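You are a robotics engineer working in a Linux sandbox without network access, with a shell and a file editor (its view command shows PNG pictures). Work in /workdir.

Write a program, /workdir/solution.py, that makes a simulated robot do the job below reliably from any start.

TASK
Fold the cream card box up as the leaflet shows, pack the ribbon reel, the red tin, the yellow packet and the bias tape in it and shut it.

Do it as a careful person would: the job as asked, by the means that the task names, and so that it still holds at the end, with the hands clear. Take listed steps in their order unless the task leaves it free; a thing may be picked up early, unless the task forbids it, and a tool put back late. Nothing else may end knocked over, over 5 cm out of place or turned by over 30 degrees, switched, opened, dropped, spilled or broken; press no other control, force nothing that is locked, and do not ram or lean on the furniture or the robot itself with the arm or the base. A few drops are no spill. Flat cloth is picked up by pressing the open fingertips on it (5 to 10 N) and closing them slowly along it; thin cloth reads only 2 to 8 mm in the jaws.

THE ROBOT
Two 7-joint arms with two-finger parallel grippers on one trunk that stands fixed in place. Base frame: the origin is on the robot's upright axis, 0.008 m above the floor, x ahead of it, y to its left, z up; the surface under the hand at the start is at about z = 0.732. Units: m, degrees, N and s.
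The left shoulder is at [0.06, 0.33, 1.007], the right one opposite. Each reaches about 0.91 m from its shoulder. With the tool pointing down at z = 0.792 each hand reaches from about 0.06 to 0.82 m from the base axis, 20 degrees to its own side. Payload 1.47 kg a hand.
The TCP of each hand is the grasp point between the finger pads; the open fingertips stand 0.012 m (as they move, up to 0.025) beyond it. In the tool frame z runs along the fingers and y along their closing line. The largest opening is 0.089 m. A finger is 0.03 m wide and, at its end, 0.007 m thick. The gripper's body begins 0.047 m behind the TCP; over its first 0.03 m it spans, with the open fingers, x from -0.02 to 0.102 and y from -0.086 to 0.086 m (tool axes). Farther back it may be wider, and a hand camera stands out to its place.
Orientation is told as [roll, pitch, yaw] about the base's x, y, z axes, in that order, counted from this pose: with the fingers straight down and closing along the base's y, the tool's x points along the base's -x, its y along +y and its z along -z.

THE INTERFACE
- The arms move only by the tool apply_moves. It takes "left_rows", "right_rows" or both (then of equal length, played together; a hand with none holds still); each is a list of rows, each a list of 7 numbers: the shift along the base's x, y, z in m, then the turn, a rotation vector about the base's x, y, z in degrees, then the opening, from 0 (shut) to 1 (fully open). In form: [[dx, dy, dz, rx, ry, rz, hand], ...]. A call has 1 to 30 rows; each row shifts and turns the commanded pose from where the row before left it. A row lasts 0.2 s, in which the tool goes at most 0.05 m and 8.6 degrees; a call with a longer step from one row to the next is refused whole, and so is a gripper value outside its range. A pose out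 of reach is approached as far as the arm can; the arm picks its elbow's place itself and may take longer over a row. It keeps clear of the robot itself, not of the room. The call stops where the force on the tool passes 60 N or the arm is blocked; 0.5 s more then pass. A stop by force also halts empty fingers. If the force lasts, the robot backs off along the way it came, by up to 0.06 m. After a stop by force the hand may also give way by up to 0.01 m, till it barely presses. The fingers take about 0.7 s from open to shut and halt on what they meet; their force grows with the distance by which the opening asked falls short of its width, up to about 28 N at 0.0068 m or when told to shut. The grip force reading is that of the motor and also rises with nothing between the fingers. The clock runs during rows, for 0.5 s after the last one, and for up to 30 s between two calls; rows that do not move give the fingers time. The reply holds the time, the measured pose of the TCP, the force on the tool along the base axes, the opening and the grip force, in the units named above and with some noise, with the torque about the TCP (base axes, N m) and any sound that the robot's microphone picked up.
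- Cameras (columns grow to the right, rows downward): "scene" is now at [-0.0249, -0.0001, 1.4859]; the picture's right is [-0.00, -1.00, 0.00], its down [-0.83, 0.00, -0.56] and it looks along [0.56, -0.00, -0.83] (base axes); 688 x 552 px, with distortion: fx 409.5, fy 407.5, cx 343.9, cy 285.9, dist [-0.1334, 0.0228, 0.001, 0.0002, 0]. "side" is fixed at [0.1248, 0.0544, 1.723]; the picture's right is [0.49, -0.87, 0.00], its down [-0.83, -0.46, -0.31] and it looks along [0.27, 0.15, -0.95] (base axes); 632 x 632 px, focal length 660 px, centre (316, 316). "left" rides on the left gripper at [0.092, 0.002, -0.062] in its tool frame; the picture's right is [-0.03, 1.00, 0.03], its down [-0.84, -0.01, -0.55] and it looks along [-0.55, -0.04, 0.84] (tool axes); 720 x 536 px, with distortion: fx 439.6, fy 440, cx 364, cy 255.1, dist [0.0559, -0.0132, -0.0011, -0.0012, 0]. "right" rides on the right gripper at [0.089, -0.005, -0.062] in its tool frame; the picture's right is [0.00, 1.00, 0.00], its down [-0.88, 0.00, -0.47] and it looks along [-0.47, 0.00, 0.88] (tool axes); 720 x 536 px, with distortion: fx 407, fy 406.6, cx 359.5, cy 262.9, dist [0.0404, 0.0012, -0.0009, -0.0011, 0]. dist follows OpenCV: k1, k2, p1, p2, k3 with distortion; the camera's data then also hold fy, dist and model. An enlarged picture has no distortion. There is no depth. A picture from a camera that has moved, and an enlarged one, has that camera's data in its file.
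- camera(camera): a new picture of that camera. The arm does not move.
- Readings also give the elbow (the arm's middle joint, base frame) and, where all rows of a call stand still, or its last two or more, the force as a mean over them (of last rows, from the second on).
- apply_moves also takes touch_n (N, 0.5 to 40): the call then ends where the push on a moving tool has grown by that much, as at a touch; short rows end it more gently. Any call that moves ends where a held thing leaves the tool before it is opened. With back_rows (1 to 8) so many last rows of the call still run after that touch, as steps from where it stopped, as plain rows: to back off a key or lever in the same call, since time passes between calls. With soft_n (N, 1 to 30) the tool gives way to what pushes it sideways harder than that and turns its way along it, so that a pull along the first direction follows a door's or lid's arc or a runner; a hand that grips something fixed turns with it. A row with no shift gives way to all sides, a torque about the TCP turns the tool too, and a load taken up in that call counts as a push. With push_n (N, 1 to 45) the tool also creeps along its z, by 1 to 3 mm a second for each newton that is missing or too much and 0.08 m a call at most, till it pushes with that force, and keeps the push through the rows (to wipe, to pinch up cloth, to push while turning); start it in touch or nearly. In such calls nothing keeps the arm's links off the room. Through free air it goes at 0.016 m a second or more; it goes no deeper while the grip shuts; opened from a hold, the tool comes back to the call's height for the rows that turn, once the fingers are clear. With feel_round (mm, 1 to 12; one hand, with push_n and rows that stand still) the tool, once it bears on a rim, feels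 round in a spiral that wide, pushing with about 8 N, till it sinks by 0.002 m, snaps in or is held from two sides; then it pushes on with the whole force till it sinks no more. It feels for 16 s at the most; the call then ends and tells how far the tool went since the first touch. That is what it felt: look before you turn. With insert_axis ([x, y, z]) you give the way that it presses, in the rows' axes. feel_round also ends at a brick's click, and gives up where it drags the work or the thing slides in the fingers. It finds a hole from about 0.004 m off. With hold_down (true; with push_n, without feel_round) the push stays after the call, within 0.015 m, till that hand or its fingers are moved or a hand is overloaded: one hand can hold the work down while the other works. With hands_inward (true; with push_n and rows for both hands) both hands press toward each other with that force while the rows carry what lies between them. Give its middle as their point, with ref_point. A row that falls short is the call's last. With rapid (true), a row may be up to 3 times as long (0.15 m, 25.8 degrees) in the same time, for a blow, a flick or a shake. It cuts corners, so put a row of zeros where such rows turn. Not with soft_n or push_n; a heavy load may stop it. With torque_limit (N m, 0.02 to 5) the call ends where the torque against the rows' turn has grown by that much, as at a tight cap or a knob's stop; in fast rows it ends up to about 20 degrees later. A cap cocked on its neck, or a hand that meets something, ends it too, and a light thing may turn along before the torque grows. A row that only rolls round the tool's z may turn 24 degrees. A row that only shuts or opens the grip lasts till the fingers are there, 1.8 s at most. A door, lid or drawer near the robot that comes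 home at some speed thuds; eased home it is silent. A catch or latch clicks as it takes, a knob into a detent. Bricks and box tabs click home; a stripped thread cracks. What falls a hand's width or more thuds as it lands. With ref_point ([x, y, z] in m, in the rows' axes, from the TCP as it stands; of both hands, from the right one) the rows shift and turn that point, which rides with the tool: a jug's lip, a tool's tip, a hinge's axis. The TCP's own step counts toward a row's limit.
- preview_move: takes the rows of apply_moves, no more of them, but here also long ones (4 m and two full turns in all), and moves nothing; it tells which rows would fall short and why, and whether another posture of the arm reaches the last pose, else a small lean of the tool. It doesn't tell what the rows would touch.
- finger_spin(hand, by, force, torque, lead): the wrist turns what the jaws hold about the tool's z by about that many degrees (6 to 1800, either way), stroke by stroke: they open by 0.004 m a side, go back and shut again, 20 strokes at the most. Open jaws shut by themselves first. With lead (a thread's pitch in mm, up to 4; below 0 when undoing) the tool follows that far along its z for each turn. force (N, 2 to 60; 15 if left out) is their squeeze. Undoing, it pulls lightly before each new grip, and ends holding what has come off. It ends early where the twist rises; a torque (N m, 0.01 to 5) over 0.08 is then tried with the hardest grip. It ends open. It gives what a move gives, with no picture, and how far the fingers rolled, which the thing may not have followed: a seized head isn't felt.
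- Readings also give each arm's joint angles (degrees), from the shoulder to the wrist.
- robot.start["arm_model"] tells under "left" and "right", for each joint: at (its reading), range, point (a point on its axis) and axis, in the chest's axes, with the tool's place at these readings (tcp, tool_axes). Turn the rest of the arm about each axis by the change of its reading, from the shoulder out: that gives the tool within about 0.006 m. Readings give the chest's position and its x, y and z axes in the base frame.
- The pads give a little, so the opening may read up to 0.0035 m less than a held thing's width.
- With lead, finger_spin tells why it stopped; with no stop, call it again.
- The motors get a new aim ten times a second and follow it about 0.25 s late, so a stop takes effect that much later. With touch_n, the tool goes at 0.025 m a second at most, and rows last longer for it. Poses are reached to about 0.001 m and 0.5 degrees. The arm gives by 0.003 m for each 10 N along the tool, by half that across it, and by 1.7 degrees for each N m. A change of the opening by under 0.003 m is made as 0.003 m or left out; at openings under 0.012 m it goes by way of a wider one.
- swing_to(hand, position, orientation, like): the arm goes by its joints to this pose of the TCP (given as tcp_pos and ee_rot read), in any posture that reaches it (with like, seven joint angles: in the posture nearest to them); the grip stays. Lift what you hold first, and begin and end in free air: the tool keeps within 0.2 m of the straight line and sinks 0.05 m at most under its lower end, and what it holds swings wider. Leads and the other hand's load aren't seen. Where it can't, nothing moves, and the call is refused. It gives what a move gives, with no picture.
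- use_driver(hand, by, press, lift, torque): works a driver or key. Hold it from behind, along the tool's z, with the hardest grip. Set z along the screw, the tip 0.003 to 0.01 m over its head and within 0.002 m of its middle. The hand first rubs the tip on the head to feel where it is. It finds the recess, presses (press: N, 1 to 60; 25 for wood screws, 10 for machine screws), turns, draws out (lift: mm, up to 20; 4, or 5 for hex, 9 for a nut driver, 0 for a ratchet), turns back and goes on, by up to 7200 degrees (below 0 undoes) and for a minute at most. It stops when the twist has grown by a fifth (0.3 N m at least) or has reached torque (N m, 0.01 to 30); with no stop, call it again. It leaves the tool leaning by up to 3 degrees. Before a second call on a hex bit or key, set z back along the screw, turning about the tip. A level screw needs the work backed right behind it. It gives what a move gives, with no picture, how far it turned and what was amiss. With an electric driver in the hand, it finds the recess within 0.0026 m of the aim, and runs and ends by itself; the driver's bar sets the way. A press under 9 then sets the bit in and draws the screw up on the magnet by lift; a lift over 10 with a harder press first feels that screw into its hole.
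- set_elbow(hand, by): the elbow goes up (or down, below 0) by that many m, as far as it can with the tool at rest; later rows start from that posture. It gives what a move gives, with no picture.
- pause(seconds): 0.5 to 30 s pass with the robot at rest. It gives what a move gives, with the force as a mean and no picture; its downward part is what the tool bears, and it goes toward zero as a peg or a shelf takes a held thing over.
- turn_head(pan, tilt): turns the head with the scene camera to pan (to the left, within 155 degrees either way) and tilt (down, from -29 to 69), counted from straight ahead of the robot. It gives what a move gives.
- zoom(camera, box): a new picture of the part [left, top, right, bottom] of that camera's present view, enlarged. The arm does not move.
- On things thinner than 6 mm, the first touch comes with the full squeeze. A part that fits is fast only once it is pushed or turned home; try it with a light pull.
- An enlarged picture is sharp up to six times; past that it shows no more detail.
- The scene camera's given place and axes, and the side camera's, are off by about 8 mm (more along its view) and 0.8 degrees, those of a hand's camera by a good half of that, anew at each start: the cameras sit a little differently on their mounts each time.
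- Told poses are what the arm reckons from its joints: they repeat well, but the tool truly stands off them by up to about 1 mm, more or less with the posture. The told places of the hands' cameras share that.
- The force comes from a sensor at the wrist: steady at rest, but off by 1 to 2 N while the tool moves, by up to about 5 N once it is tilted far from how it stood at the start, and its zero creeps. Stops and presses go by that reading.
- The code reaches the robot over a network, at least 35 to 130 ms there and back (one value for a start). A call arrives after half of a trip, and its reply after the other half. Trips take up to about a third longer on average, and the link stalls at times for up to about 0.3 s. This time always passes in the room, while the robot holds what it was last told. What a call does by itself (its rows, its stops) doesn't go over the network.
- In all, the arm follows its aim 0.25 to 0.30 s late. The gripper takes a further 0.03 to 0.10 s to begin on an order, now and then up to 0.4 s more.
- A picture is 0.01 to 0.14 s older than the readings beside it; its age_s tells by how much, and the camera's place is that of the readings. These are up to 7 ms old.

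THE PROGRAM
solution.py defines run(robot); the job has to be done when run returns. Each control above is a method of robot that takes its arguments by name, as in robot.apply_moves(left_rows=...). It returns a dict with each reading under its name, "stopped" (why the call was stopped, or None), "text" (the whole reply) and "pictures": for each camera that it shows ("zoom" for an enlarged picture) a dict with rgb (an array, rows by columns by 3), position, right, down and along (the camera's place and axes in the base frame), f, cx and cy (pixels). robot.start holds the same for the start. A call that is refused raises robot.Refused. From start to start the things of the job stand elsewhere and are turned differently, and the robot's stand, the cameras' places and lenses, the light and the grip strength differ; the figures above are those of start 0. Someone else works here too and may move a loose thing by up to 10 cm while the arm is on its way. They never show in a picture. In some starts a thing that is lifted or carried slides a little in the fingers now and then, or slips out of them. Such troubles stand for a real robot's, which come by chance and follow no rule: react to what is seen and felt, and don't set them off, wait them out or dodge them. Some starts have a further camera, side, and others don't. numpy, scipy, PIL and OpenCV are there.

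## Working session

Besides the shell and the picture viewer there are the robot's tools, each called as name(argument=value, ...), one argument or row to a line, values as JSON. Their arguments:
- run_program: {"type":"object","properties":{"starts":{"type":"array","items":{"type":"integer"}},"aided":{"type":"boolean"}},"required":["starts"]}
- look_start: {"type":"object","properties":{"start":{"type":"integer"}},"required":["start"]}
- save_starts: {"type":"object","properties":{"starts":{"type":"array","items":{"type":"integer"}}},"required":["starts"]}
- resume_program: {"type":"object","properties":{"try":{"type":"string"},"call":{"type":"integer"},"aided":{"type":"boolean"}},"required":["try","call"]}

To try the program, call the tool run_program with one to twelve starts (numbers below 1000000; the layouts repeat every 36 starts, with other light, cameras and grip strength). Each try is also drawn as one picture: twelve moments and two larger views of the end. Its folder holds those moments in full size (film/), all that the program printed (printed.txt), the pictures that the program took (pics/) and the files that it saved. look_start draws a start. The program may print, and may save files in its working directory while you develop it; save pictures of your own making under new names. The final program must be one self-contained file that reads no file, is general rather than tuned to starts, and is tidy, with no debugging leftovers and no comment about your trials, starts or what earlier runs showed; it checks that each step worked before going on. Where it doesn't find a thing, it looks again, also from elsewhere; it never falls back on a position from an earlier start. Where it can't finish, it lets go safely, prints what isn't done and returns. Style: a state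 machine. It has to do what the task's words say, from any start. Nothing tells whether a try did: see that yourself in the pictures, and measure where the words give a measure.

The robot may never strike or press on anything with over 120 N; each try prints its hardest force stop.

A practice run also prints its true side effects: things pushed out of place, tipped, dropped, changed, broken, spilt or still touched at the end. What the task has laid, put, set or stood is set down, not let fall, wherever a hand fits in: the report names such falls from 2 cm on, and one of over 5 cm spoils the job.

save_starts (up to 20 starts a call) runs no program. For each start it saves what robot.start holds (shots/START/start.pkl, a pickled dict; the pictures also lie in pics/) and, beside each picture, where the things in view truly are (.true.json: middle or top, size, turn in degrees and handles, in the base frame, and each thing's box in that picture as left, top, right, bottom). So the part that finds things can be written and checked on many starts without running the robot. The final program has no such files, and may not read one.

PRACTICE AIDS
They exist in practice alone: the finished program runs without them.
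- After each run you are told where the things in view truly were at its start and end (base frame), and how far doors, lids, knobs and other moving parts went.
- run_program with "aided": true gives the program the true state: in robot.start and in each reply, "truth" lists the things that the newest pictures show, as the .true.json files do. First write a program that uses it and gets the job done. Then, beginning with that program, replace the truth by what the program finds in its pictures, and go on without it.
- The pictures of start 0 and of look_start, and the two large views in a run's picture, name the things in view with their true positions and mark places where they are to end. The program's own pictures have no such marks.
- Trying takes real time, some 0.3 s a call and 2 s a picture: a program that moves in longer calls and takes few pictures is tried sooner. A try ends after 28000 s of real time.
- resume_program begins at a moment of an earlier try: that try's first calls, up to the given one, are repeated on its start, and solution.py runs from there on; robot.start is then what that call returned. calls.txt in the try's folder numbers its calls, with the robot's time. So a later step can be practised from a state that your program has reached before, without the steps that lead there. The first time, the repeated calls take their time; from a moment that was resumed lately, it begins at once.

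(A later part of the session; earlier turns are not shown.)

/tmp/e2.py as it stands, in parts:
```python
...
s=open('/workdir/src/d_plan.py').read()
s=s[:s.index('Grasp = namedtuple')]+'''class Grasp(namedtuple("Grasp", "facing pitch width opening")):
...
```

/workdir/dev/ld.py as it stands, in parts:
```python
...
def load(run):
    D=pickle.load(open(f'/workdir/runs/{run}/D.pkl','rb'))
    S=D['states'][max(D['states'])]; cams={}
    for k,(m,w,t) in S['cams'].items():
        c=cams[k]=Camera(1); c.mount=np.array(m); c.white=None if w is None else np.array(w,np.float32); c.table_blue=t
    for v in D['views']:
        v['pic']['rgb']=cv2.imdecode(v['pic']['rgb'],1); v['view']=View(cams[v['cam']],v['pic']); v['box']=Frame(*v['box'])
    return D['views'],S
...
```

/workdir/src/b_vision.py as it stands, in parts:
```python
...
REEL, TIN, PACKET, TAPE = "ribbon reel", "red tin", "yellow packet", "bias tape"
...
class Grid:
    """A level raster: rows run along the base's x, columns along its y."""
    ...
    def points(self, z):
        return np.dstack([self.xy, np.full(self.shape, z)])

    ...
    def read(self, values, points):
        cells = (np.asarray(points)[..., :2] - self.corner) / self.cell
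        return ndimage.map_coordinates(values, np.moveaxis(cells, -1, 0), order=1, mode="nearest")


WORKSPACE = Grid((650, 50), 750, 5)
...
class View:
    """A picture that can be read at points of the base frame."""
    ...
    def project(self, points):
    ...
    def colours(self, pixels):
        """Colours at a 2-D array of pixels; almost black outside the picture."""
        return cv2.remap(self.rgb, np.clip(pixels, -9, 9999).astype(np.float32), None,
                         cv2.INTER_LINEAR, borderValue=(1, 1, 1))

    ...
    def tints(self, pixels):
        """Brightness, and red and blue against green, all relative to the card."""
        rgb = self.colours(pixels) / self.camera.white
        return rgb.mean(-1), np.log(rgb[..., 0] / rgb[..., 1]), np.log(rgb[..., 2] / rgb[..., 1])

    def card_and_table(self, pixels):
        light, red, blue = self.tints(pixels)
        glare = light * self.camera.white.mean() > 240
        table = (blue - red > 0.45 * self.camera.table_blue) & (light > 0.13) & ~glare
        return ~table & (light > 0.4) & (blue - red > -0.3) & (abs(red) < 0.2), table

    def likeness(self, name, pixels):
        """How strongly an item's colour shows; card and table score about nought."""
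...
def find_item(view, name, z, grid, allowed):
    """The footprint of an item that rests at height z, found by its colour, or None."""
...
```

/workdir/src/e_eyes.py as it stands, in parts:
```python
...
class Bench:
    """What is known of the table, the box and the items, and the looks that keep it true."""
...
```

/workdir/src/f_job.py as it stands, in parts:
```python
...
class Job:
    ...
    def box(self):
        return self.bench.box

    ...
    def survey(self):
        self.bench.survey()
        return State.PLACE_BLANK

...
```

```bash
cd /workdir && cat dev/ld.py dev/trace.py dev/ed.py; echo ----; cat dev/titems.py; echo ----; cat dev/tcol.py; echo; nproc; ls runs | wc -l; du -sh runs; df -h /workdir | tail -1; ls shots | wc -l
```

```text
import sys,pickle,cv2,numpy as np
sys.path.insert(0,'/workdir')
import glob
src=''.join(open(f).read() for f in sorted(glob.glob('/workdir/src/*.py')))
exec(compile(src,'src','exec'))
np.set_printoptions(precision=1,suppress=True,linewidth=200)
def load(run):
    D=pickle.load(open(f'/workdir/runs/{run}/D.pkl','rb'))
    S=D['states'][max(D['states'])]; cams={}
    for k,(m,w,t) in S['cams'].items():
        c=cams[k]=Camera(1); c.mount=np.array(m); c.white=None if w is None else np.array(w,np.float32); c.table_blue=t
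    for v in D['views']:
        v['pic']['rgb']=cv2.imdecode(v['pic']['rgb'],1); v['view']=View(cams[v['cam']],v['pic']); v['box']=Frame(*v['box'])
    return D['views'],S
def relearn(V):
    first=True
    for v in V:
        if 'survey' not in v['where'] or v['n']>40: continue
        if v['cam']=='scene':
            if first: ahead = abs(WORKSPACE.xy - (560, 120)).max(-1) <= 260; v['view'].learn_colours(ahead,ahead); first=False
        else:
            fb=distance_from_blank(v['box']); v['view'].learn_colours(fb<-25,fb<90)


# ======== development tracing (not part of the final program)
import sys, pickle, traceback, time
np.set_printoptions(precision=1, suppress=True, linewidth=200)
_NAMES=dict(zip(['right side','left side','right front ear','left front ear','right back ear','left back ear','front wall','wall top','inner wall','back wall','lid','right lid wing','left lid wing','lid flap'],'Sr Sl EFr EFl EBr EBl F T I B L Wr Wl Fl'.split()))
_T={}; _prev={}; _V=[]; _job=[None]; _n=[0]
def _f(a,p=0): return ','.join('%.*f'%(p,x) for x in a)
_call=Arms.call
def _traced(self,control,**kw):
    r=_call(self,control,**kw); _n[0]+=1; job=_job[0]
    tr=r.get('truth') or []
    for t in tr if isinstance(tr,list) else tr['things']: _T[t['name']]=t
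    st=[f for f in traceback.extract_stack()[:-1] if f.name not in('move','move_both','<listcomp>','play','view')]
    o='%d %s:%d %s'%(_n[0],st[-1].name,st[-1].lineno,'' if control=='apply_moves' else control)
    for h in HANDS:
        if h+'_rows' in kw or control=='pause':
            p=self.pose(h); o+=' %s(%s) w%.1f F(%s)'%(h[0],_f(job.box.local(p.position+p.axes[:,2]*tip_length(p.opening)),1),p.opening,_f(job.force(h),1))
            if self.grip(h)>1 and 20<p.opening<85: o+=' g%.1f'%self.grip(h)
    for n,k in _NAMES.items():
        t=_T.get('cream card box '+n)
        if t and abs(t['now']-_prev.get(k,0))>FINE: o+=' %s=%.*f'%(k,FINE<1,t['now']); _prev[k]=t['now']
    t=_T.get('cream card box')
    if t:
        e=np.r_[job.box.local(1000*np.array(t['centre']))[:2],wrap(t['yaw']-job.box.yaw,180),t['tilt']]
        if abs(e-_prev.get('e',0)).max()>.9: o+=' box(%s)'%_f(e,1); _prev['e']=e
    for l in r['text'].split('\n'):
        if l.startswith(('stopped','heard')) or 'out of reach' in l: o+=' !touch' if 'as much as' in l else ' !!'+l[:140]
    print(o)
    for k,p in (r.get('pictures') or {}).items():
        _V.append(dict(n=_n[0],cam=kw['camera'],pic={**p,'rgb':cv2.imencode('.png',p['rgb'])[1]},truth=dict(_T),box=tuple(job.box),folds=dict(job.bench.folds),where=[f.name for f in st[-4:]]))
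    return r
Arms.call=_traced
def _spy(name,fmt):
    g=globals()[name]
    def w(*a,**k):
        r=g(*a,**k); print('  #',name,fmt(r)); return r
    globals()[name]=w
def _sb(r):
    t=_T.get('cream card box'); e=' err(%s)'%_f(np.r_[r.box.local(1000*np.array(t['centre']))[:2],wrap(t['yaw']-r.box.yaw,180)],1) if t else ''
    return '%s n%d share %.2f doubt %.1f%s'%(_f(r.box,1),len(r.match.points),r.match.share,r.doubt,e)
_spy('sight_box',_sb); _spy('calibrate',lambda r:_f([*r[0],r[1]],2)); _spy('choose_place',_f); _mf=measure_fold; _spy('measure_fold',lambda r:'%d'%r)
_cl=Bench.check_lid
def _check_lid(self):
    try: _cl(self)
    finally: print('  # lid',self.folds['back'],self.folds['lid'])
Bench.check_lid=_check_lid
_mi=Bench.measure_items
def _measure(self,view):
    seen=_mi(self,view); o=''
    for n in seen:
        it=self.items[n]; t=_T.get(n); o+=' %s(%s|%.0fx%.0f%s)'%(n.split()[1],_f(self.box.local(it.centre)[:2]),it.length,it.width,' e%.0f'%span(it.centre-1000*np.array(t['centre'])) if t else '')
    print('  # items',o); return seen
Bench.measure_items=_measure
for _s in list(State)[:-1]:
    def _mk(name):
        g=getattr(Job,name)
        def w(self): print('==',name,'call',_n[0],'t',self.arms.readings['time_s']); _save(self,name); return g(self)
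        return w
    setattr(Job,_s.name.lower(),_mk(_s.name.lower()))
_S={}
def _save(job,name):
    b=job.bench
    _S[_n[0]]=dict(state=name,box=tuple(map(float,b.box)),folds=dict(b.folds),items={n:(i.centre.tolist(),*map(float,i[2:])) for n,i in b.items.items()},cams={k:(c.mount.tolist(),None if c.white is None else c.white.tolist(),None if c.white is None else float(c.table_blue)) for k,c in b.cameras.items()},
        room=None if b.room is None else cv2.imencode('.png',(b.room>0).astype(np.uint8))[1].tobytes(),aim={h:[np.array(x).tolist() for x in p] for h,p in job.arms.aim.items()},seats={h:[np.array(x).tolist() for x in p] for h,p in job.seats.items()})
RESUME=None; STOP=None; FINE=1.5
def run(robot):
    sys.stdout=open('log.txt','w',buffering=1)
    job=_job[0]=Job(robot); state=State.SURVEY
    if RESUME:
        R=min(RESUME,key=lambda R:sum(span(np.array(R['aim'][h][0])-job.arms.pose(h).position) for h in HANDS)); b=job.bench; state=State[R['state'].upper()]; b.box=Frame(*R['box']); b.folds=R['folds']; _n[0]=R['n']
        b.items={n:Item(n,np.array(v[0]),*v[1:]) for n,v in R['items'].items()}
        for k,(m,w,t) in R['cams'].items():
            c=b.cameras[k]=Camera(1); c.mount=np.array(m); c.white=np.array(w,np.float32); c.table_blue=t
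        b.room=WORKSPACE.distance(cv2.imdecode(np.frombuffer(R['room'],np.uint8),0)==0)
        b.from_obstacles=b.room*0+999
        P=lambda v:Pose(np.array(v[0]),v[1],np.array(v[2]),v[3])
        job.arms.aim={h:P(v) for h,v in R['aim'].items()}; job.seats={h:P(v) for h,v in R['seats'].items()}
    if STOP: setattr(Job,STOP,lambda self:State.DONE)
    job.state=state
    try: job.run()
    except Exception: traceback.print_exc(file=sys.stdout)
    print('END',' '.join('%s=%.0f'%(k,_T['cream card box '+n]['now']) for n,k in _NAMES.items() if 'cream card box '+n in _T))
    pickle.dump(dict(views=_V,states=_S),open('D.pkl','wb'))
def ONCE():
    def r(self,state): raise RuntimeError('no retry')
    Job.recover=r
def FAIL(name,times=1):
    g=getattr(Job,name); k=[0]
    def w(self,*a):
        k[0]+=1
        if k[0]<=times: raise Setback('forced')
        return g(self,*a)
    setattr(Job,name,w)
def ed(f,*pairs):
    import glob
    p=glob.glob(f'/workdir/src/{f}*.py')[0] if len(f)==1 else f; s=open(p).read()
    for a,b in zip(pairs[::2],pairs[1::2]):
        assert s.count(a)==1,(s.count(a),a)
        s=s.replace(a,b)
    open(p,'w').write(s)
def between(f,a,b,new):
    import glob
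    p=glob.glob(f'/workdir/src/{f}*.py')[0] if len(f)==1 else f; s=open(p).read()
    assert s.count(a)==1,(s.count(a),a); i=s.index(a); j=s.index(b,i+1)
    open(p,'w').write(s[:i]+new+s[j:])
----
exec(open('/workdir/dev/ld.py').read())
import os
from collections import defaultdict
E=defaultdict(list); pat=sys.argv[1] if len(sys.argv)>1 else '05[5-9]*'
for d in sorted(glob.glob(f'/workdir/runs/{pat}/D.pkl')):
    run=d.split('/')[-2]; V,S=load(run)
    room=WORKSPACE.distance(cv2.imdecode(np.frombuffer(S['room'],np.uint8),0)==0)
    for v in V:
        if not ({'pick','pack','overview'}&set(v['where'])): continue
        view=v['view']
        for n in SLOTS:
            t=v['truth'].get(n)
            if not t: continue
            c=1000*np.array(t['centre']); size=1000*np.array(t['size'])
            if not view.shows(c+UP*10,size[:2].max()/2+6): continue
            g=Grid(c,150,1) if v['cam']!='scene' else Grid((550,0),500,2)
            it=find_item(view,n,c[2]-size[2]/2,g,WORKSPACE.read(room,g.xy)>-5)
            if not it or span(it.centre-c)>(4.5 if v['cam']!='scene' else 12) or (v['cam']!='scene' and abs(it.width-size[:2].min())>5): print(run,v['n'],v['cam'],v['where'][-2:],n,it and ((it.centre-c)[:2],round(it.length),round(it.width)),size)
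            elif v['cam']!='scene': E[n].append((span(it.centre-c),it.length-size[:2].max(),it.width-size[:2].min(),0 if n in ROUND else wrap(it.yaw-t['yaw']-90*(size[1]>size[0]),180),size[2]))
for n,e in E.items(): e=np.array(e); print(n,len(e),e.mean(0),e.min(0),e.max(0))
----
exec(open('/workdir/dev/ld.py').read()); import json,os
from multiprocessing import Pool
def one(s):
    st=pickle.load(open(f'shots/{s}/start.pkl','rb')); out=[]; ALL={}
    for f in glob.glob(f'shots/{s}/pics/*.true.json'): ALL.update({t['name']:t for t in json.load(open(f))['things']})
    t=ALL['cream card box']; c=1000*np.array(t['centre']); tb=Frame(c[0],c[1],c[2]-1.5,t['yaw']); fb=distance_from_blank(tb); room=None
    for cam in ('scene','right'):
        T={t['name']:t for t in json.load(open(f'shots/{s}/pics/000_{cam}.true.json'))['things']}
        v=View(Camera(1),st['pictures'][cam])
        try:
            if cam=='scene':
                ahead = abs(WORKSPACE.xy - (560, 120)).max(-1) <= 260; v.learn_colours(ahead,ahead); box=search_box(v,tb,{},60,6); room=map_table(v,box)
            else: v.learn_colours(fb<-25,fb<90)
        except Setback as e: continue
        if room is None: continue
        px=v.project(WORKSPACE.points(tb.z)); card,table=v.card_and_table(px); L,R,B=v.tints(px); m=table&(room>20)&(fb>10)
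        row=dict(s=s,cam=cam,table=(np.median(L[m]),np.median(R[m]),np.median(B[m])))
        for n in SLOTS:
            if n not in T: continue
            c=1000*np.array(T[n]['centre'])
            if not v.shows(c,40): continue
            g=Grid((550,0),500,2) if cam=='scene' else Grid(c,150,1); allowed=WORKSPACE.read(room,g.xy)>-5
            px=v.project(g.points(tb.z+18)); sc=v.likeness(n,px)*allowed; sm=ndimage.gaussian_filter(sc,5/g.cell); d=span(g.xy-c[:2])
            it=find_item(v,n,tb.z,g,allowed); near=(d<45)&(sc>.7*sm[d<45].max()); L,R,B=v.tints(px)
            row[n]=(sm[d<45].max(),sm[d>70].max(),-1 if it is None else span(it.centre-c),np.median(L[near]),np.median(R[near]),np.median(B[near]))
        out.append(row)
    return out
with Pool(2) as p: rows=sum(p.map(one,sorted(map(int,os.listdir('shots')))),[])
pickle.dump(rows,open('/tmp/rows.pkl','wb')); np.set_printoptions(precision=2)
print('table',np.percentile([r['table'] for r in rows],[0,5,50,95,100],axis=0).T)
for n in SLOTS:
    A=np.array([r[n] for r in rows if n in r]); print(n,len(A)); print(np.nanpercentile(A,[0,5,50,95,100],axis=0).T)
    for r in rows:
        if n in r and (r[n][0]<1.5*r[n][1] or not 0<=r[n][2]<35): print('  ',r['s'],r['cam'],np.array(r[n]),np.array(r['table']))

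2
369
9.3G	runs
/dev/vda        252G   12G   70G  15% /
80
```

```bash
cd /workdir && ls runs/145_start1106/pics | grep png | tr '\n' ' '; echo; cat runs/145_start1106/pics/016_right.json | head -c 900; echo; sed -n 1,12p runs/145_start1106/calls.txt | cut -c1-160; cat dev/ends.py; ls runs/*/D.pkl | wc -l; ls runs | cut -d_ -f1 | sort | uniq -c | tail -32 | tr '\n' ';'
```

```text
000_left.png 000_right.png 000_scene.png 000_side.png 004_scene.png 005_zoom.png 015_right.png 019_left.png 022_left.png 028_right.png 033_scene.png 037_right.png 042_scene.png 047_right.png 053_scene.png 057_right.png 062_scene.png 066_right.png 070_right.png 076_scene.png 081_right.png 085_right.png 088_right.png 092_right.png 095_right.png 099_right.png 105_scene.png 109_right.png 113_right.png 116_right.png 128_left.png 141_left.png 145_left.png 151_left.png 170_left.png 189_left.png 199_left.png 209_left.png 215_right.png 222_right.png 235_right.png 245_right.png 275_right.png 283_right.png 285_left.png 291_left.png 308_left.png 324_left.png 328_left.png 335_left.png 351_right.png 376_scene.png 378_right.png 381_right.png 384_right.png 393_right.png 396_right.png 399_right.png 409_right.png 412_right.png 415_right.png 424_right.png 428_right.png 431_right.png 447_scene.png 449_right.png 452_right.png 456_scene.png 459_right.png 468_right.png 471_right.png 474_right.png 484_right.png 487_right.png 490_right.png 497_scene.png 499_right.png 502_right.png 506_scene.png 509_right.png 513_scene.png 516_right.png 520_scene.png 523_right.png 527_scene.png 530_right.png 533_right.png 538_scene.png 541_right.png 544_right.png 548_scene.png 551_right.png 554_right.png 558_scene.png 561_right.png 564_right.png 573_right.png 576_right.png 579_right.png 586_scene.png 589_right.png 592_right.png 595_right.png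 604_right.png 607_right.png 610_right.png 617_scene.png 619_right.png 622_right.png 625_right.png 635_right.png 638_right.png 641_right.png 648_scene.png 650_right.png 653_right.png 656_right.png 665_right.png 668_right.png 671_right.png 675_scene.png 678_right.png 682_scene.png 685_right.png 689_scene.png 692_right.png 695_right.png 700_scene.png 703_right.png 706_right.png 710_scene.png 713_right.png 716_right.png 720_scene.png 723_right.png 726_right.png 735_right.png 738_right.png 741_right.png 748_scene.png 750_right.png 753_right.png 756_right.png 765_right.png 768_right.png 771_right.png 

1 4.7 s swing_to
2 9.4 s swing_to
3 9.4 s camera
4 9.8 s zoom
5 13.0 s apply_moves
6 14.4 s apply_moves
7 17.0 s apply_moves
8 18.2 s apply_moves
9 20.4 s apply_moves
10 22.4 s swing_to
11 26.4 s apply_moves
12 26.5 s camera
import sys,glob,json,numpy as np,cv2
from PIL import Image,ImageDraw
# ends.py RUN: for each try, last look into the open box, last hand look at the shut box
T=[]
for d in sorted(glob.glob(f'/workdir/runs/{sys.argv[1]}_*')):
    P=sorted(glob.glob(d+'/pics/*_right.png'))
    t=Image.new('RGB',(480,180))
    t.paste(Image.open(P[-3]).resize((240,179)),(0,0)); t.paste(Image.open(P[-1]).resize((240,179)),(240,0))
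    ImageDraw.Draw(t).text((3,3),d.split('start')[-1],fill=(255,0,0)); T.append(t)
M=Image.new('RGB',(480*3,180*((len(T)+2)//3)))
for i,t in enumerate(T): M.paste(t,(480*(i%3),180*(i//3)))
M.save('/workdir/m.png')
172
      1 114;     12 115;     12 116;     12 117;      1 118;      1 119;      1 120;     12 121;      2 122;      1 123;      1 124;      1 125;      1 126;      1 127;      1 128;      1 129;      1 130;      1 131;      1 132;      1 133;      1 134;      6 135;     12 136;     12 137;     12 138;      1 139;      1 140;      1 141;      1 142;     12 143;      2 144;     12 145;cat: runs/145_start1106/pics/016_right.json: No such file or directory
```

```bash
cd /workdir && cat src/c_arms.py | sed -n 1,235p
```

```text
# ---------------------------------------------------------------- the arms

OPEN, SHUT = 88.9, 0.0
UPRIGHT = np.zeros(3)
SHOULDER = {LEFT: np.array([60.0, 330.0, 1007.0]), RIGHT: np.array([60.0, -330.0, 1007.0])}
JOINT_GIVE = np.array([1.3, 0.85, 0.7, 1.15, 2.5, 2.15, 2.0]) * 1e-6
TOOL_GIVE = 0.135
MAX_OFFSET = 35
MAX_TWIST = 158
MAX_ROWS = 30


def tip_length(opening):
    """How far the fingertips stand beyond the TCP; the fingers swing on links."""
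    return np.sqrt(55 ** 2 - (opening / 2 - 9) ** 2) - 30


def wrist_twist(hand, position, facing):
    """How far the hand is turned from facing away from its shoulder."""
    return wrap(facing - bearing(position - SHOULDER[hand]))


def allowed_facing(hand, position, facing):
    """The nearest facing that the wrist can take there."""
    twist = wrist_twist(hand, position, facing)
    return facing - twist + np.clip(twist, -MAX_TWIST, MAX_TWIST)


def within_reach(hand, position, reach):
    """The position, drawn toward the shoulder if it is too far off."""
    arm = (position - SHOULDER[hand]) * (1, 1, 0)
    return position - arm * max(0, 1 - reach / span(arm))


class Pose(namedtuple("Pose", "position facing lean opening")):
    """A TCP pose.  The hand's camera is on the side that it faces; lean is a
    level vector, in degrees, toward which the wrist leans over the fingers."""

    @classmethod
    def from_readings(cls, readings, hand):
        axes = Rotation.from_euler("xyz", readings[hand + "_ee_rot"], degrees=True).as_matrix()
        lean = heading(bearing(axes[:, 2])) * np.degrees(np.arctan2(span(axes[:, 2]), axes[2, 2]))
        facing = bearing(-axes[:, 0] @ turn(np.cross(UP, lean), 1))
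        return cls(1000 * np.array(readings[hand + "_tcp_pos"]), facing, lean,
                   1000 * readings[hand + "_width"])

    @property
    def axes(self):
        return turn(np.cross(UP, self.lean), 1) @ turn(UP, self.facing) @ np.diag([1, -1, -1])

    def shifted(self, shift):
        return self._replace(position=self.position + shift)

    def no_lower_than(self, z):
        return self.shifted(UP * max(0, z - self.position[2]))


class Tip(namedtuple("Tip", "frame facing opening lean aside", defaults=(SHUT, UPRIGHT, 0.0))):
    """A spot level with the fingertips, aside along the closing line, guided in some frame."""

    def at(self, point, **changes):
        tip = self._replace(**changes)
        pose = Pose(tip.frame.point(point), tip.frame.yaw + tip.facing,
                    tip.frame.vector(tip.lean), tip.opening)
        return pose.shifted(-pose.axes @ (0, tip.aside, tip_length(tip.opening)))

    def where(self, pose):
        return self.frame.local(pose.position + pose.axes @ (0, self.aside, tip_length(self.opening)))


class Arms:
    """Moves the hands along lists of poses and keeps track of what was last commanded."""

    def __init__(self, robot):
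        self.robot, self.start = robot, robot.start
        self.readings = dict(robot.start)
        self.aim = {hand: self.pose(hand) for hand in HANDS}
        self.carrying = False
        self.clicks = 0

    def call(self, control, **arguments):
        try:
            reply = getattr(self.robot, control)(**arguments)
        except self.robot.Refused as refusal:
            raise Setback(f"{control} was refused: {refusal}") from refusal
        self.readings.update(reply)
        for hand in HANDS:
            if hand + "_mean force" in reply:
                self.readings[hand + "_force"] = reply[hand + "_mean force"]
        self.clicks += str(reply.get("heard")).count("click")
        return reply

    def pose(self, hand):
        return Pose.from_readings(self.readings, hand)

    def force(self, hand):
        return np.array(self.readings[hand + "_force"])

    def grip(self, hand):
        return self.readings[hand + "_grasp_force"]

    def compliance(self, hand):
        """How far the hand gives way to a force, in mm/N, in the arm's present posture."""
        model = self.start["arm_model"][hand]
        turns = np.subtract(self.readings[hand + "_joint angles"], model["at"])
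        frame, origin, joints = np.array(self.start["chest axes"]).T, np.zeros(3), []
        for axis, point, angle in zip(model["axis"], 1000 * np.array(model["point"]), turns):
            pivot = origin + frame @ point
            joints.append((frame @ axis, pivot))
            frame = frame @ turn(axis, angle)
            origin = pivot - frame @ point
        tcp = origin + frame @ model["tcp"] * 1000
        jacobian = np.array([np.cross(axis, tcp - pivot) for axis, pivot in joints])
        along = self.pose(hand).axes[:, 2]
        return (jacobian.T * JOINT_GIVE) @ jacobian + TOOL_GIVE * (np.eye(3) + np.outer(along, along))

    def against(self, hand, pose, force):
        """What to command so that the hand stands at the pose while that force acts on it."""
        return pose.shifted(-self.compliance(hand) @ force)

    def bear(self, hand, force):
        """Correct the aim of a hand that presses on something, till it feels that force or slides."""
        start = self.pose(hand).position
        for _ in range(5):
            missing = force - self.force(hand)
            if np.linalg.norm(missing) < 2.5 or span(self.pose(hand).position - start) > 1.5:
                return
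            goal = self.against(hand, self.aim[hand], at_most(missing, 20))
            offset = goal.position - self.pose(hand).position
            goal = goal.shifted(at_most(offset, MAX_OFFSET) - offset)
            if np.linalg.norm(goal.position - self.aim[hand].position) < 0.3:
                return
            self.move(hand, [goal], pace=5, settle=2)

    def resync(self, hand):
        self.aim[hand] = self.pose(hand)._replace(opening=self.aim[hand].opening)

    def track(self, hand, path, pace, swivel):
        """One pose for each row; turns go the way round that the wrist allows."""
        poses = [self.aim[hand]]
        for goal in path:
            start = poses[-1]
            shift, tilt = goal.position - start.position, goal.lean - start.lean
            spin = wrap(goal.facing - start.facing)
            if abs(spin) > 30:
                twist = (wrist_twist(hand, goal.position, goal.facing)
                         - wrist_twist(hand, start.position, start.facing))
                spin = twist + wrap(spin - twist)
            rows = max(np.linalg.norm(shift) / pace, np.hypot(spin, span(tilt)) / swivel)
            for share in np.linspace(0, 1, max(1, int(np.ceil(rows - 1e-6))) + 1)[1:]:
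                poses.append(Pose(start.position + share * shift, start.facing + share * spin,
                                  start.lean + share * tilt, goal.opening))
        return poses[1:]

    def rows(self, hand, poses):
        return [[*((b.position - a.position) / 1000).tolist(),
                 *Rotation.from_matrix(b.axes @ a.axes.T).as_rotvec(degrees=True).tolist(),
                 float(np.clip(b.opening / OPEN, 0, 1))]
                for a, b in zip([self.aim[hand]] + poses, poses)]

    def move_both(self, paths, pace=40, swivel=8, settle=0, **options):
        """Play the hands' paths together, then stand for some rows.  True if a touch ended it."""
        tracks = {hand: self.track(hand, path, pace, swivel) for hand, path in paths.items()}
        count = max(map(len, tracks.values())) + settle
        tracks = {hand: track + track[-1:] * (count - len(track)) for hand, track in tracks.items()}
        rows = {hand + "_rows": self.rows(hand, track[:MAX_ROWS]) for hand, track in tracks.items()}
        reply = self.call("apply_moves", **rows, **options)
        stop = re.search(r"stopped in row (\d+)", reply["text"])
        played = min(count, int(stop[1]) if stop else MAX_ROWS)
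        self.aim.update({hand: track[played - 1] for hand, track in tracks.items()})
        if reply["stopped"]:
            if self.take_stop(reply, list(paths)):
                return True
            played = min(played, count - 1)
        elif "out of reach" in reply["text"]:
            self.take_shortfall(paths)
        rest = {hand: track[played:] for hand, track in tracks.items()}
        return played < count and self.move_both(rest, pace, swivel, **options)

    def move(self, hand, path, **options):
        return self.move_both({hand: path}, **options)

    def take_stop(self, reply, moving):
        """A stop resets the commanded poses, and so also ends the other hand's press."""
        slack = {hand: [self.aim[hand]] for hand in HANDS if hand not in moving and self.lag(hand) > 8}
        if slack:
            self.call("pause", seconds=0.5)
            slack = {hand: path for hand, path in slack.items() if self.force(hand)[2] < 12}
        for hand in moving + list(slack):
            self.resync(hand)
        touched = "as much as was asked" in reply["text"]
        if not touched and (self.carrying or "held thing left" not in reply["text"]):
            raise Setback(f"the move was stopped: {reply['stopped']}")
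        if slack:
            self.move_both(slack, pace=5)
        return touched

    def take_shortfall(self, moving):
        short = [hand for hand in moving if self.lag(hand) > 15]
        for hand in moving:
            self.resync(hand)
        if short:
            raise Setback(f"the {short[0]} hand could not get there")

    def lag(self, hand):
        return np.linalg.norm(self.pose(hand).position - self.aim[hand].position)

    def rise(self, hand, z):
        self.move(hand, [self.aim[hand].no_lower_than(z)])

    def travel(self, hand, goal, z):
        """Go up to height z, across, and down to a goal in free air."""
        above = goal.no_lower_than(z)
        self.move(hand, [self.aim[hand].no_lower_than(z)] * 2 + [above], settle=1)
        if self.lag(hand) > 1.5:
            self.resync(hand)
        if np.linalg.norm(goal.position - self.aim[hand].position) > 0.1:
            self.move(hand, [goal], pace=20)

    def stand_aside(self, hand):
        """Swing the hand beside its shoulder, out of the head's view and with the elbow up.

        A swing strays from the straight line, so a low hand first draws up and away from the work.
        """
        side, aim = np.sign(SHOULDER[hand][1]), self.aim[hand]
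        aside = np.array([280, 470 * side, 1020])
        if aim.position[2] < aside[2] - 40:
            away = aim.shifted(at_most(aside - aim.position, 150)).no_lower_than(aside[2])
            with contextlib.suppress(Setback):
                self.move(hand, [aim.no_lower_than(TABLE_Z + 150), away], pace=30)
        self.call("swing_to", hand=hand, position=(aside / 1000).tolist(),
                  orientation=[0, 0, -90 * side], like=[-33, -44, 0, 145, 0, 79, 57])
        self.resync(hand)
```

```bash
cd /workdir && python3 -c "
from PIL import Image,ImageDraw
L=[('145_start1101','004_scene'),('145_start1101','066_right'),('145_start1101','089_right'),('145_start1106','037_right'),('145_start1106','490_right'),('145_start1106','564_right')]
M=Image.new('RGB',(1500,760))
for i,(r,n) in enumerate(L):
    im=Image.open(f'runs/{r}/pics/{n}.png').resize((500,380)); ImageDraw.Draw(im).text((3,3),r[-4:]+' '+n,fill=(255,0,0)); M.paste(im,(500*(i%3),380*(i//3)))
M.save('m.png')"; cat runs/145_start1106/pics/490_right.json; echo; cat runs/145_start1106/pics/005_zoom.json
```

```text
{"position": [0.6546, -0.2674, 0.893], "right": [-0.8351, -0.5499, -0.0169], "down": [-0.4546, 0.6725, 0.584], "along": [-0.3098, 0.4953, -0.8116], "f": 361.0, "cx": 340.6, "cy": 254.3, "fy": 360.3, "dist": [0.1, -0.0321, 0.0005, -0.0, 0], "model": "radial", "age_s": 0.048}
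{"position": [-0.0176, 0.0081, 1.4955], "right": [0.0956, -0.9954, 0.0], "down": [-0.7512, -0.0722, -0.6561], "along": [0.6531, 0.0627, -0.7547], "f": 960.4, "cx": 510.7, "cy": 165.2, "age_s": 0.027}
```

View /workdir/m.png

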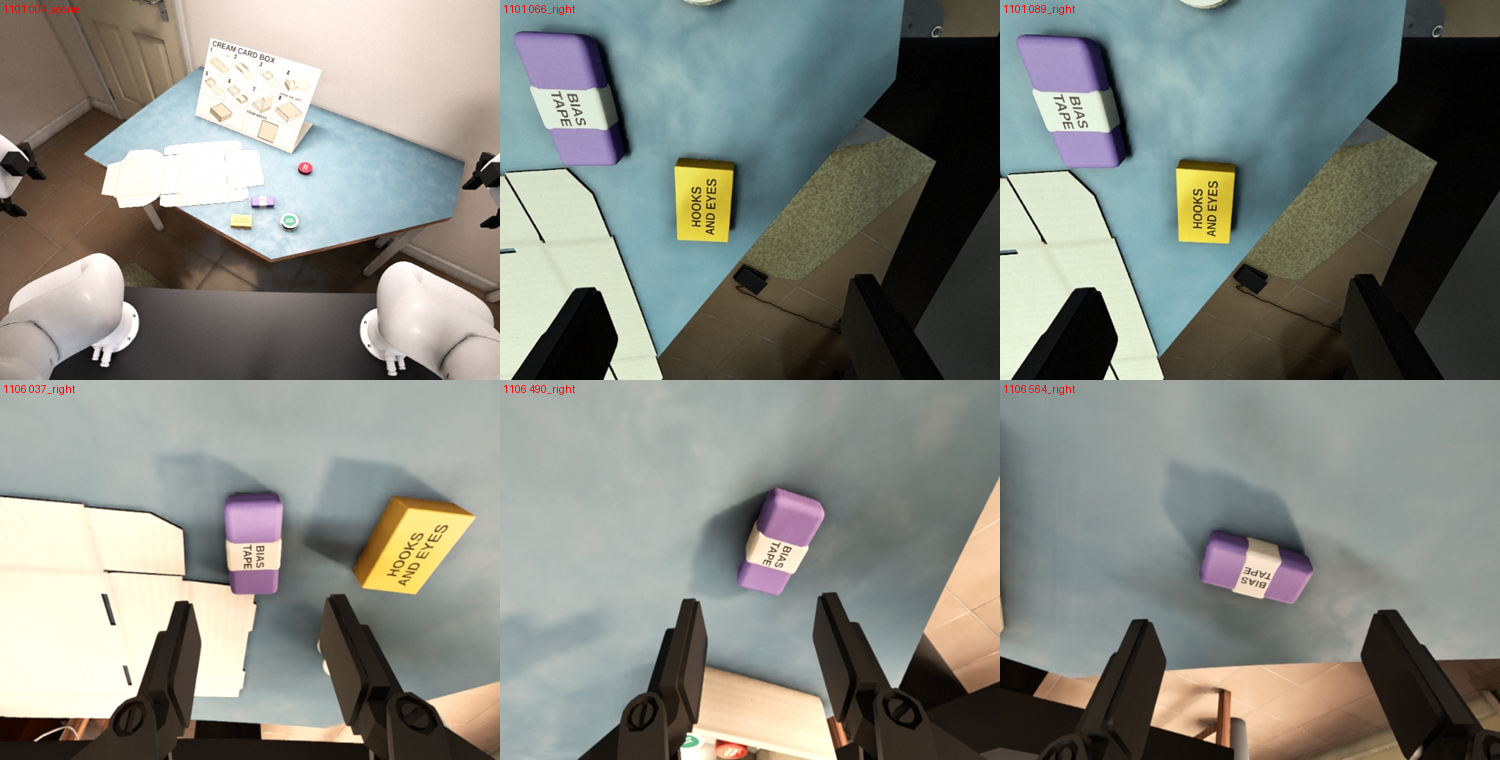

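```bash
cd /workdir && cat runs/145_start1101/printed.txt | head -3; ls runs/145_start1101/film | head -20; ls shots/100 shots/100/pics; cat > dev/rp.py <<'EOF'
# replay of the survey on the saved pictures of any try
exec(open('/workdir/dev/ld.py').read())
import json,os
def pic(f):
    p=json.load(open(f[:-4]+'.json')); p['rgb']=cv2.imread(f)[...,::-1].copy(); return p
def files(run): return [f for f in sorted(glob.glob(f'/workdir/runs/{run}/pics/*.png')) if not os.path.basename(f).startswith('000')]
def kind(f): return os.path.basename(f)[4:-4]
class Tape:
    def __init__(s,F): s.F=list(F); s.used=[]
    def nxt(s,k):
        while kind(s.F[0])!=k: s.F.pop(0)
        f=s.F.pop(0); s.used.append(f); return pic(f)
    def call(s,control,**kw):
        if control=='camera': return {'pictures':{kw['camera']:s.nxt(kw['camera'])}}
        if control=='zoom': return {'pictures':{'zoom':s.nxt('zoom')}}
    def stand_aside(s,h): pass
    def travel(s,*a): pass
def replay(run):
    F=files(run); b=Bench(Tape(F))
    zs=[json.load(open(f[:-4]+'.json'))['position'][2]*1000 for f in F[2:5]]
    b.feel_height=lambda: np.mean(zs[:2])-210-62
    err=None
    try: b.survey()
    except Setback as e: err=str(e)
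    except IndexError: err='more pictures wanted'
    return b,F,err
EOF
cat > /tmp/a.py <<'EOF'
exec(open('/workdir/dev/rp.py').read())
out=[]
for run in ('145_start1101','145_start1106'):
    b,F,err=replay(run); print(run,err,b.box)
    for k,c in b.cameras.items(): print(k,c.mount,c.white,c.table_blue)
    v=View(b.cameras['scene'],pic(F[0])); px=v.project(WORKSPACE.points(b.box.z)); im=np.clip(v.colours(px),0,255).astype(np.uint8)
    card,table=v.card_and_table(px)
    a=im.copy(); a[abs(b.room)<6]=(255,0,0); c=im.copy(); c[table]=c[table]//2+np.uint8([0,100,0])
    out.append(cv2.resize(np.hstack([a[::-1,::-1],c[::-1,::-1]]),None,fx=2,fy=2)[150:])
cv2.imwrite('/workdir/m.png',np.vstack(out)[...,::-1])
EOF
python3 /tmp/a.py
```

```text
Setback in finding the blank and the items: cannot see the ribbon reel.
Setback in laying the blank within reach: cannot see the yellow packet.
Setback in laying the blank within reach: cannot see the yellow packet.
00_0s.png
01_33s.png
02_51s.png
03_81s.png
04_100s.png
05_120s.png
06_126s.png
07_146s.png
08_166s.png
09_184s.png
10_186s.png
11_191s.png
shots/100:
pics
start.pkl

shots/100/pics:
000_left.json
000_left.png
000_left.true.json
000_right.json
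000_right.png
000_right.true.json
000_scene.json
000_scene.png
000_scene.true.json
000_side.json
000_side.png
000_side.true.json
145_start1101 cannot see the ribbon reel Frame(x=np.float64(575.9855205160741), y=np.float64(166.56208095249147), z=np.float64(737.7), yaw=np.float64(7.676572460606686))
scene [ 3.3 -2.1 -8.9 -0.2  0.  -0.1] [264.8 264.7 264.2] 0.14720319
left [-1.1  1.9  0.2  0.1  0.   0.1] [238.8 232.7 229.1] 0.31004277
right [ 0.3 -0.2 -0.3 -0.3  0.3  0.1] [209.7 218.  195.8] 0.37770283
145_start1106 None Frame(x=np.float64(540.5582494689535), y=np.float64(164.41201560464324), z=np.float64(741.05), yaw=np.float64(-4.346635120972362))
scene [-1.7 -2.9 -2.5  0.5  0.5  0.2] [264.7 253.7 227.8] 0.23862514
left [-0.4  3.9  4.7 -0.1  0.2  0.1] [250.8 251.8 239.4] 0.325243
right [-0.8 -2.4  1.4  0.2 -0.1 -0.2] [265.  264.9 252.6] 0.17272449
```

View /workdir/m.png

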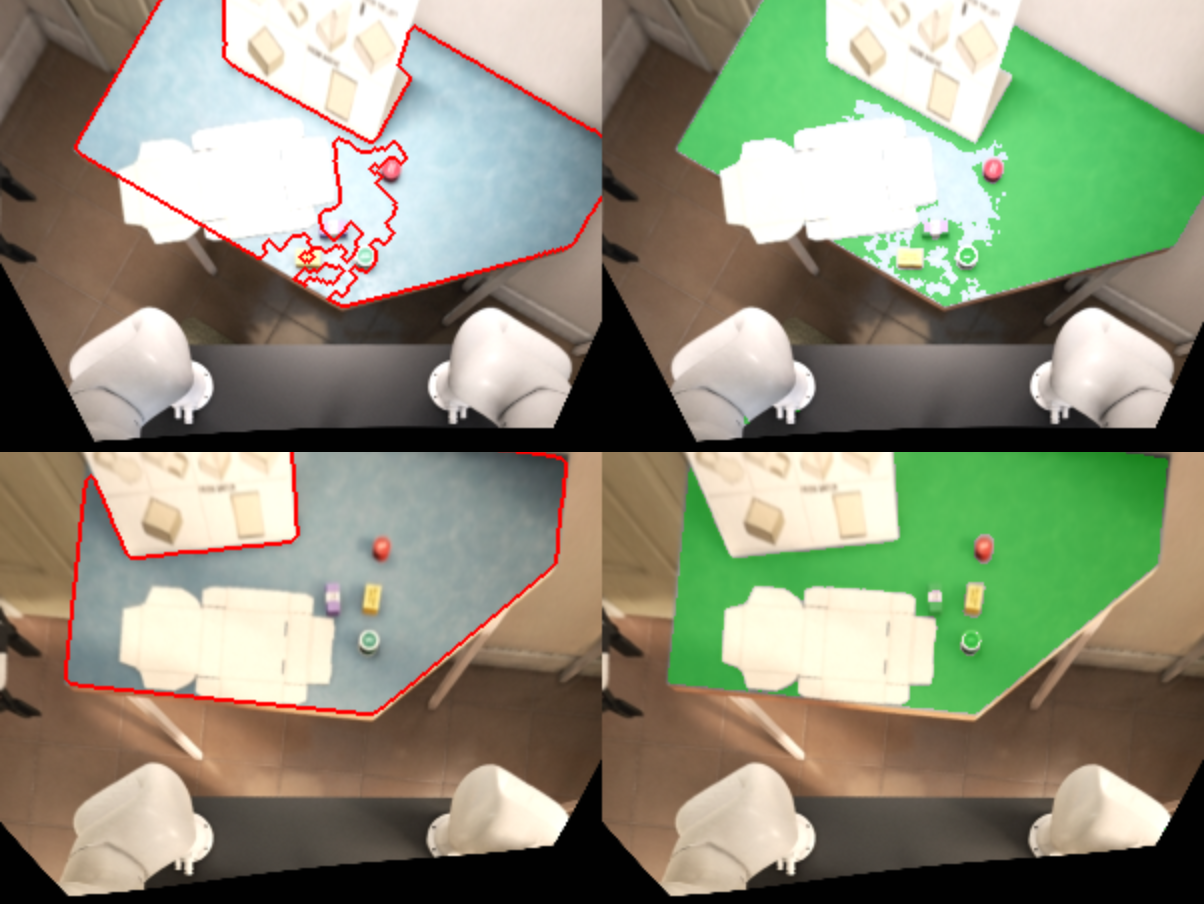

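```bash
cd /workdir && cat > /tmp/a.py <<'EOF'
exec(open('/workdir/dev/rp.py').read())
out=[]
run='145_start1106'
b,F,err=replay(run)
for n,c in (('028',(649,-30)),('037',(649,-30)),('487',(583,-204)),('490',(583,-204)),('564',(583,-204))):
    v=View(b.cameras['right'],pic(f'runs/{run}/pics/{n}_right.png')); g=Grid(c,150,1); px=v.project(g.points(b.box.z+18))
    im=np.clip(v.colours(px),0,255).astype(np.uint8); sc=v.likeness(TAPE,px); al=WORKSPACE.read(b.room,g.xy)>-5
    it=find_item(v,TAPE,b.box.z,g,al); L,R,B=v.tints(px); sm=ndimage.gaussian_filter(sc*al,5); m=sc>0.8*sm.max()
    print(n,it,'peak %.2f'%sm.max(),'tape R %.2f B %.2f'%(np.median(R[m]),np.median(B[m])),'table R %.2f B %.2f'%(np.median(R[al]),np.median(B[al])))
    s=np.dstack([np.clip(sc*400,0,255)]*2+[255*(sc>np.clip(.4*sm.max(),.15,.35))]).astype(np.uint8)
    out.append(np.vstack([im,s]))
cv2.imwrite('/workdir/m.png',np.hstack(out)[...,::-1])
EOF
python3 /tmp/a.py
```

```text
028 Item(name='bias tape', centre=array([675.4, -21.9, 741. ]), length=np.float64(37.4608154296875), width=np.float64(17.929243087768555), yaw=129.40068435668945) peak 0.26 tape R 0.23 B 0.35 table R -0.00 B 0.02
037 Item(name='bias tape', centre=array([675.3, -22.5, 741. ]), length=np.float64(36.84123229980469), width=np.float64(17.868125915527344), yaw=130.0302619934082) peak 0.29 tape R 0.24 B 0.38 table R -0.00 B 0.02
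487 Item(name='bias tape', centre=array([ 597.6, -196.7,  741. ]), length=np.float64(71.3531723022461), width=np.float64(28.08734893798828), yaw=129.05313873291016) peak 0.24 tape R 0.25 B 0.38 table R -0.04 B 0.03
490 Item(name='bias tape', centre=array([ 600.8, -201.1,  741. ]), length=np.float64(66.74649810791016), width=np.float64(6.104838848114014), yaw=106.96614837646484) peak 0.25 tape R 0.26 B 0.40 table R -0.04 B 0.03
564 Item(name='bias tape', centre=array([ 596.4, -198. ,  741. ]), length=np.float64(71.81095886230469), width=np.float64(27.39142417907715), yaw=129.05313873291016) peak 0.44 tape R 0.26 B 0.45 table R -0.02 B 0.03
```

View /workdir/m.png

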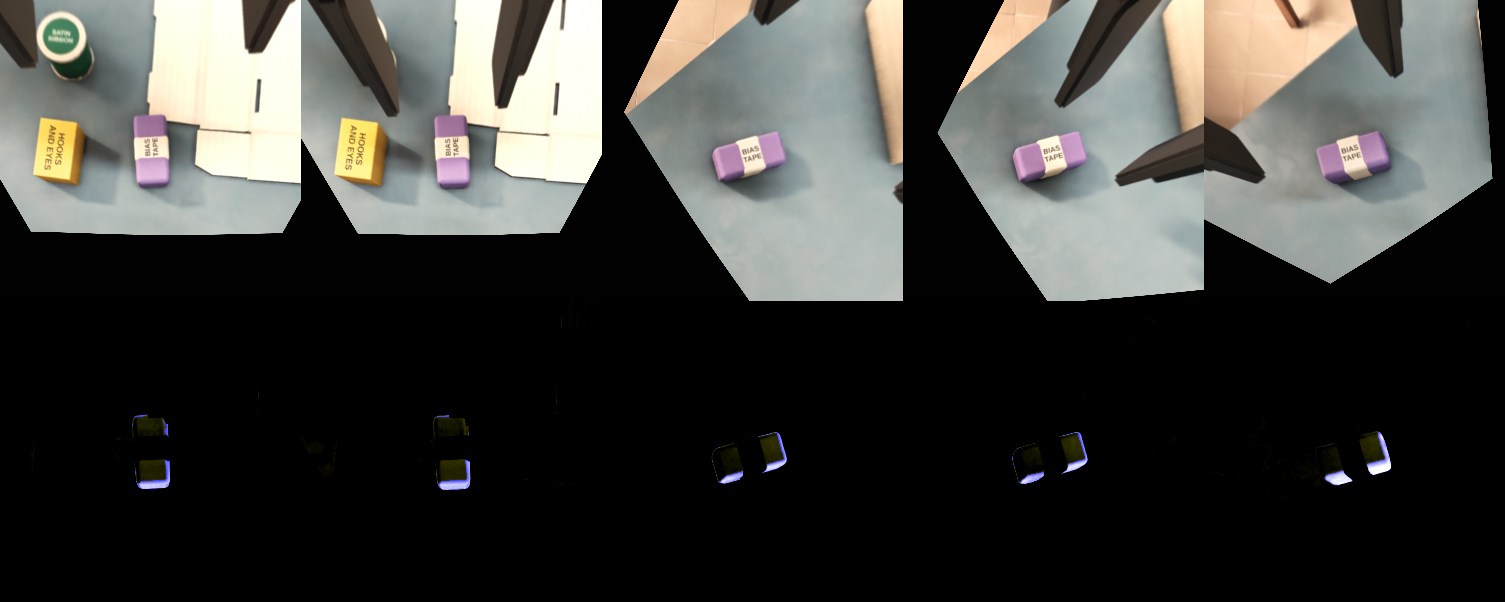

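save_starts(
  starts=[1101,1106,2000,2001,2002,2003,2004,2005,2006,2007,2008,2009,2010,2011,2012,2013,2014,2015,2016,2017],
)

```text
shots/1101: start.pkl, pics/000_scene.true.json, pics/000_right.true.json, pics/000_left.true.json, pics/000_side.true.json
shots/1106: start.pkl, pics/000_scene.true.json, pics/000_right.true.json, pics/000_left.true.json, pics/000_side.true.json
shots/2000: start.pkl, pics/000_scene.true.json, pics/000_right.true.json, pics/000_left.true.json, pics/000_side.true.json
shots/2001: start.pkl, pics/000_scene.true.json, pics/000_right.true.json, pics/000_left.true.json, pics/000_side.true.json
shots/2002: start.pkl, pics/000_scene.true.json, pics/000_right.true.json, pics/000_left.true.json, pics/000_side.true.json
shots/2003: start.pkl, pics/000_scene.true.json, pics/000_right.true.json, pics/000_left.true.json, pics/000_side.true.json
shots/2004: start.pkl, pics/000_scene.true.json, pics/000_right.true.json, pics/000_left.true.json, pics/000_side.true.json
shots/2005: start.pkl, pics/000_scene.true.json, pics/000_right.true.json, pics/000_left.true.json, pics/000_side.true.json
shots/2006: start.pkl, pics/000_scene.true.json, pics/000_right.true.json, pics/000_left.true.json, pics/000_side.true.json
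shots/2007: start.pkl, pics/000_scene.true.json, pics/000_right.true.json, pics/000_left.true.json, pics/000_side.true.json
shots/2008: start.pkl, pics/000_scene.true.json, pics/000_right.true.json, pics/000_left.true.json, pics/000_side.true.json
shots/2009: start.pkl, pics/000_scene.true.json, pics/000_right.true.json, pics/000_left.true.json, pics/000_side.true.json
shots/2010: start.pkl, pics/000_scene.true.json, pics/000_right.true.json, pics/000_left.true.json, pics/000_side.true.json
shots/2011: start.pkl, pics/000_scene.true.json, pics/000_right.true.json, pics/000_left.true.json, pics/000_side.true.json
shots/2012: start.pkl, pics/000_scene.true.json, pics/000_right.true.json, pics/000_left.true.json, pics/000_side.true.json
shots/2013: start.pkl, pics/000_scene.true.json, pics/000_right.true.json, pics/000_left.true.json, pics/000_side.true.json
shots/2014: start.pkl, pics/000_scene.true.json, pics/000_right.true.json, pics/000_left.true.json, pics/000_side.true.json
shots/2015: start.pkl, pics/000_scene.true.json, pics/000_right.true.json, pics/000_left.true.json, pics/000_side.true.json
shots/2016: start.pkl, pics/000_scene.true.json, pics/000_right.true.json, pics/000_left.true.json, pics/000_side.true.json
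shots/2017: start.pkl, pics/000_scene.true.json, pics/000_right.true.json, pics/000_left.true.json, pics/000_side.true.json
```

```bash
cd /workdir && head -c 700 shots/100/pics/000_scene.true.json
```

```text
{"time_s": 0.0, "things": [{"name": "cream card box", "centre": [0.602, 0.214, 0.739], "size": [0.173, 0.163, 0.003], "yaw": -11.0, "tilt": 0, "foot_top_z": [0.737, 0.74], "box": [241, 231, 317, 287]}, {"name": "ribbon reel", "centre": [0.366, -0.017, 0.748], "size": [0.048, 0.048, 0.02], "yaw": -81.0, "tilt": 0, "foot_top_z": [0.738, 0.758], "box": [356, 322, 377, 344]}, {"name": "cream card box inside", "top": [0.602, 0.216, 0.74], "size": [0.146, 0.126], "yaw": -11.0}, {"name": "red tin", "centre": [0.468, -0.032, 0.746], "size": [0.044, 0.044, 0.017], "yaw": -63.0, "tilt": 0, "foot_top_z": [0.737, 0.755], "box": [363, 287, 381, 306]}, {"name": "yellow packet", "centre": [0.649, -0.203, 0
```

save_starts(
  starts=[2018,2019,2020,2021,2022,2023,2024,2025,2026,2027,2028,2029,2030,2031,2032,2033,2034,2035,2036,2037],
)

```text
shots/2018: start.pkl, pics/000_scene.true.json, pics/000_right.true.json, pics/000_left.true.json, pics/000_side.true.json
shots/2019: start.pkl, pics/000_scene.true.json, pics/000_right.true.json, pics/000_left.true.json, pics/000_side.true.json
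shots/2020: start.pkl, pics/000_scene.true.json, pics/000_right.true.json, pics/000_left.true.json, pics/000_side.true.json
shots/2021: start.pkl, pics/000_scene.true.json, pics/000_right.true.json, pics/000_left.true.json, pics/000_side.true.json
shots/2022: start.pkl, pics/000_scene.true.json, pics/000_right.true.json, pics/000_left.true.json, pics/000_side.true.json
shots/2023: start.pkl, pics/000_scene.true.json, pics/000_right.true.json, pics/000_left.true.json, pics/000_side.true.json
shots/2024: start.pkl, pics/000_scene.true.json, pics/000_right.true.json, pics/000_left.true.json, pics/000_side.true.json
shots/2025: start.pkl, pics/000_scene.true.json, pics/000_right.true.json, pics/000_left.true.json, pics/000_side.true.json
shots/2026: start.pkl, pics/000_scene.true.json, pics/000_right.true.json, pics/000_left.true.json, pics/000_side.true.json
shots/2027: start.pkl, pics/000_scene.true.json, pics/000_right.true.json, pics/000_left.true.json, pics/000_side.true.json
shots/2028: start.pkl, pics/000_scene.true.json, pics/000_right.true.json, pics/000_left.true.json, pics/000_side.true.json
shots/2029: start.pkl, pics/000_scene.true.json, pics/000_right.true.json, pics/000_left.true.json, pics/000_side.true.json
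shots/2030: start.pkl, pics/000_scene.true.json, pics/000_right.true.json, pics/000_left.true.json, pics/000_side.true.json
shots/2031: start.pkl, pics/000_scene.true.json, pics/000_right.true.json, pics/000_left.true.json, pics/000_side.true.json
shots/2032: start.pkl, pics/000_scene.true.json, pics/000_right.true.json, pics/000_left.true.json, pics/000_side.true.json
shots/2033: start.pkl, pics/000_scene.true.json, pics/000_right.true.json, pics/000_left.true.json, pics/000_side.true.json
shots/2034: start.pkl, pics/000_scene.true.json, pics/000_right.true.json, pics/000_left.true.json, pics/000_side.true.json
shots/2035: start.pkl, pics/000_scene.true.json, pics/000_right.true.json, pics/000_left.true.json, pics/000_side.true.json
shots/2036: start.pkl, pics/000_scene.true.json, pics/000_right.true.json, pics/000_left.true.json, pics/000_side.true.json
shots/2037: start.pkl, pics/000_scene.true.json, pics/000_right.true.json, pics/000_left.true.json, pics/000_side.true.json
```

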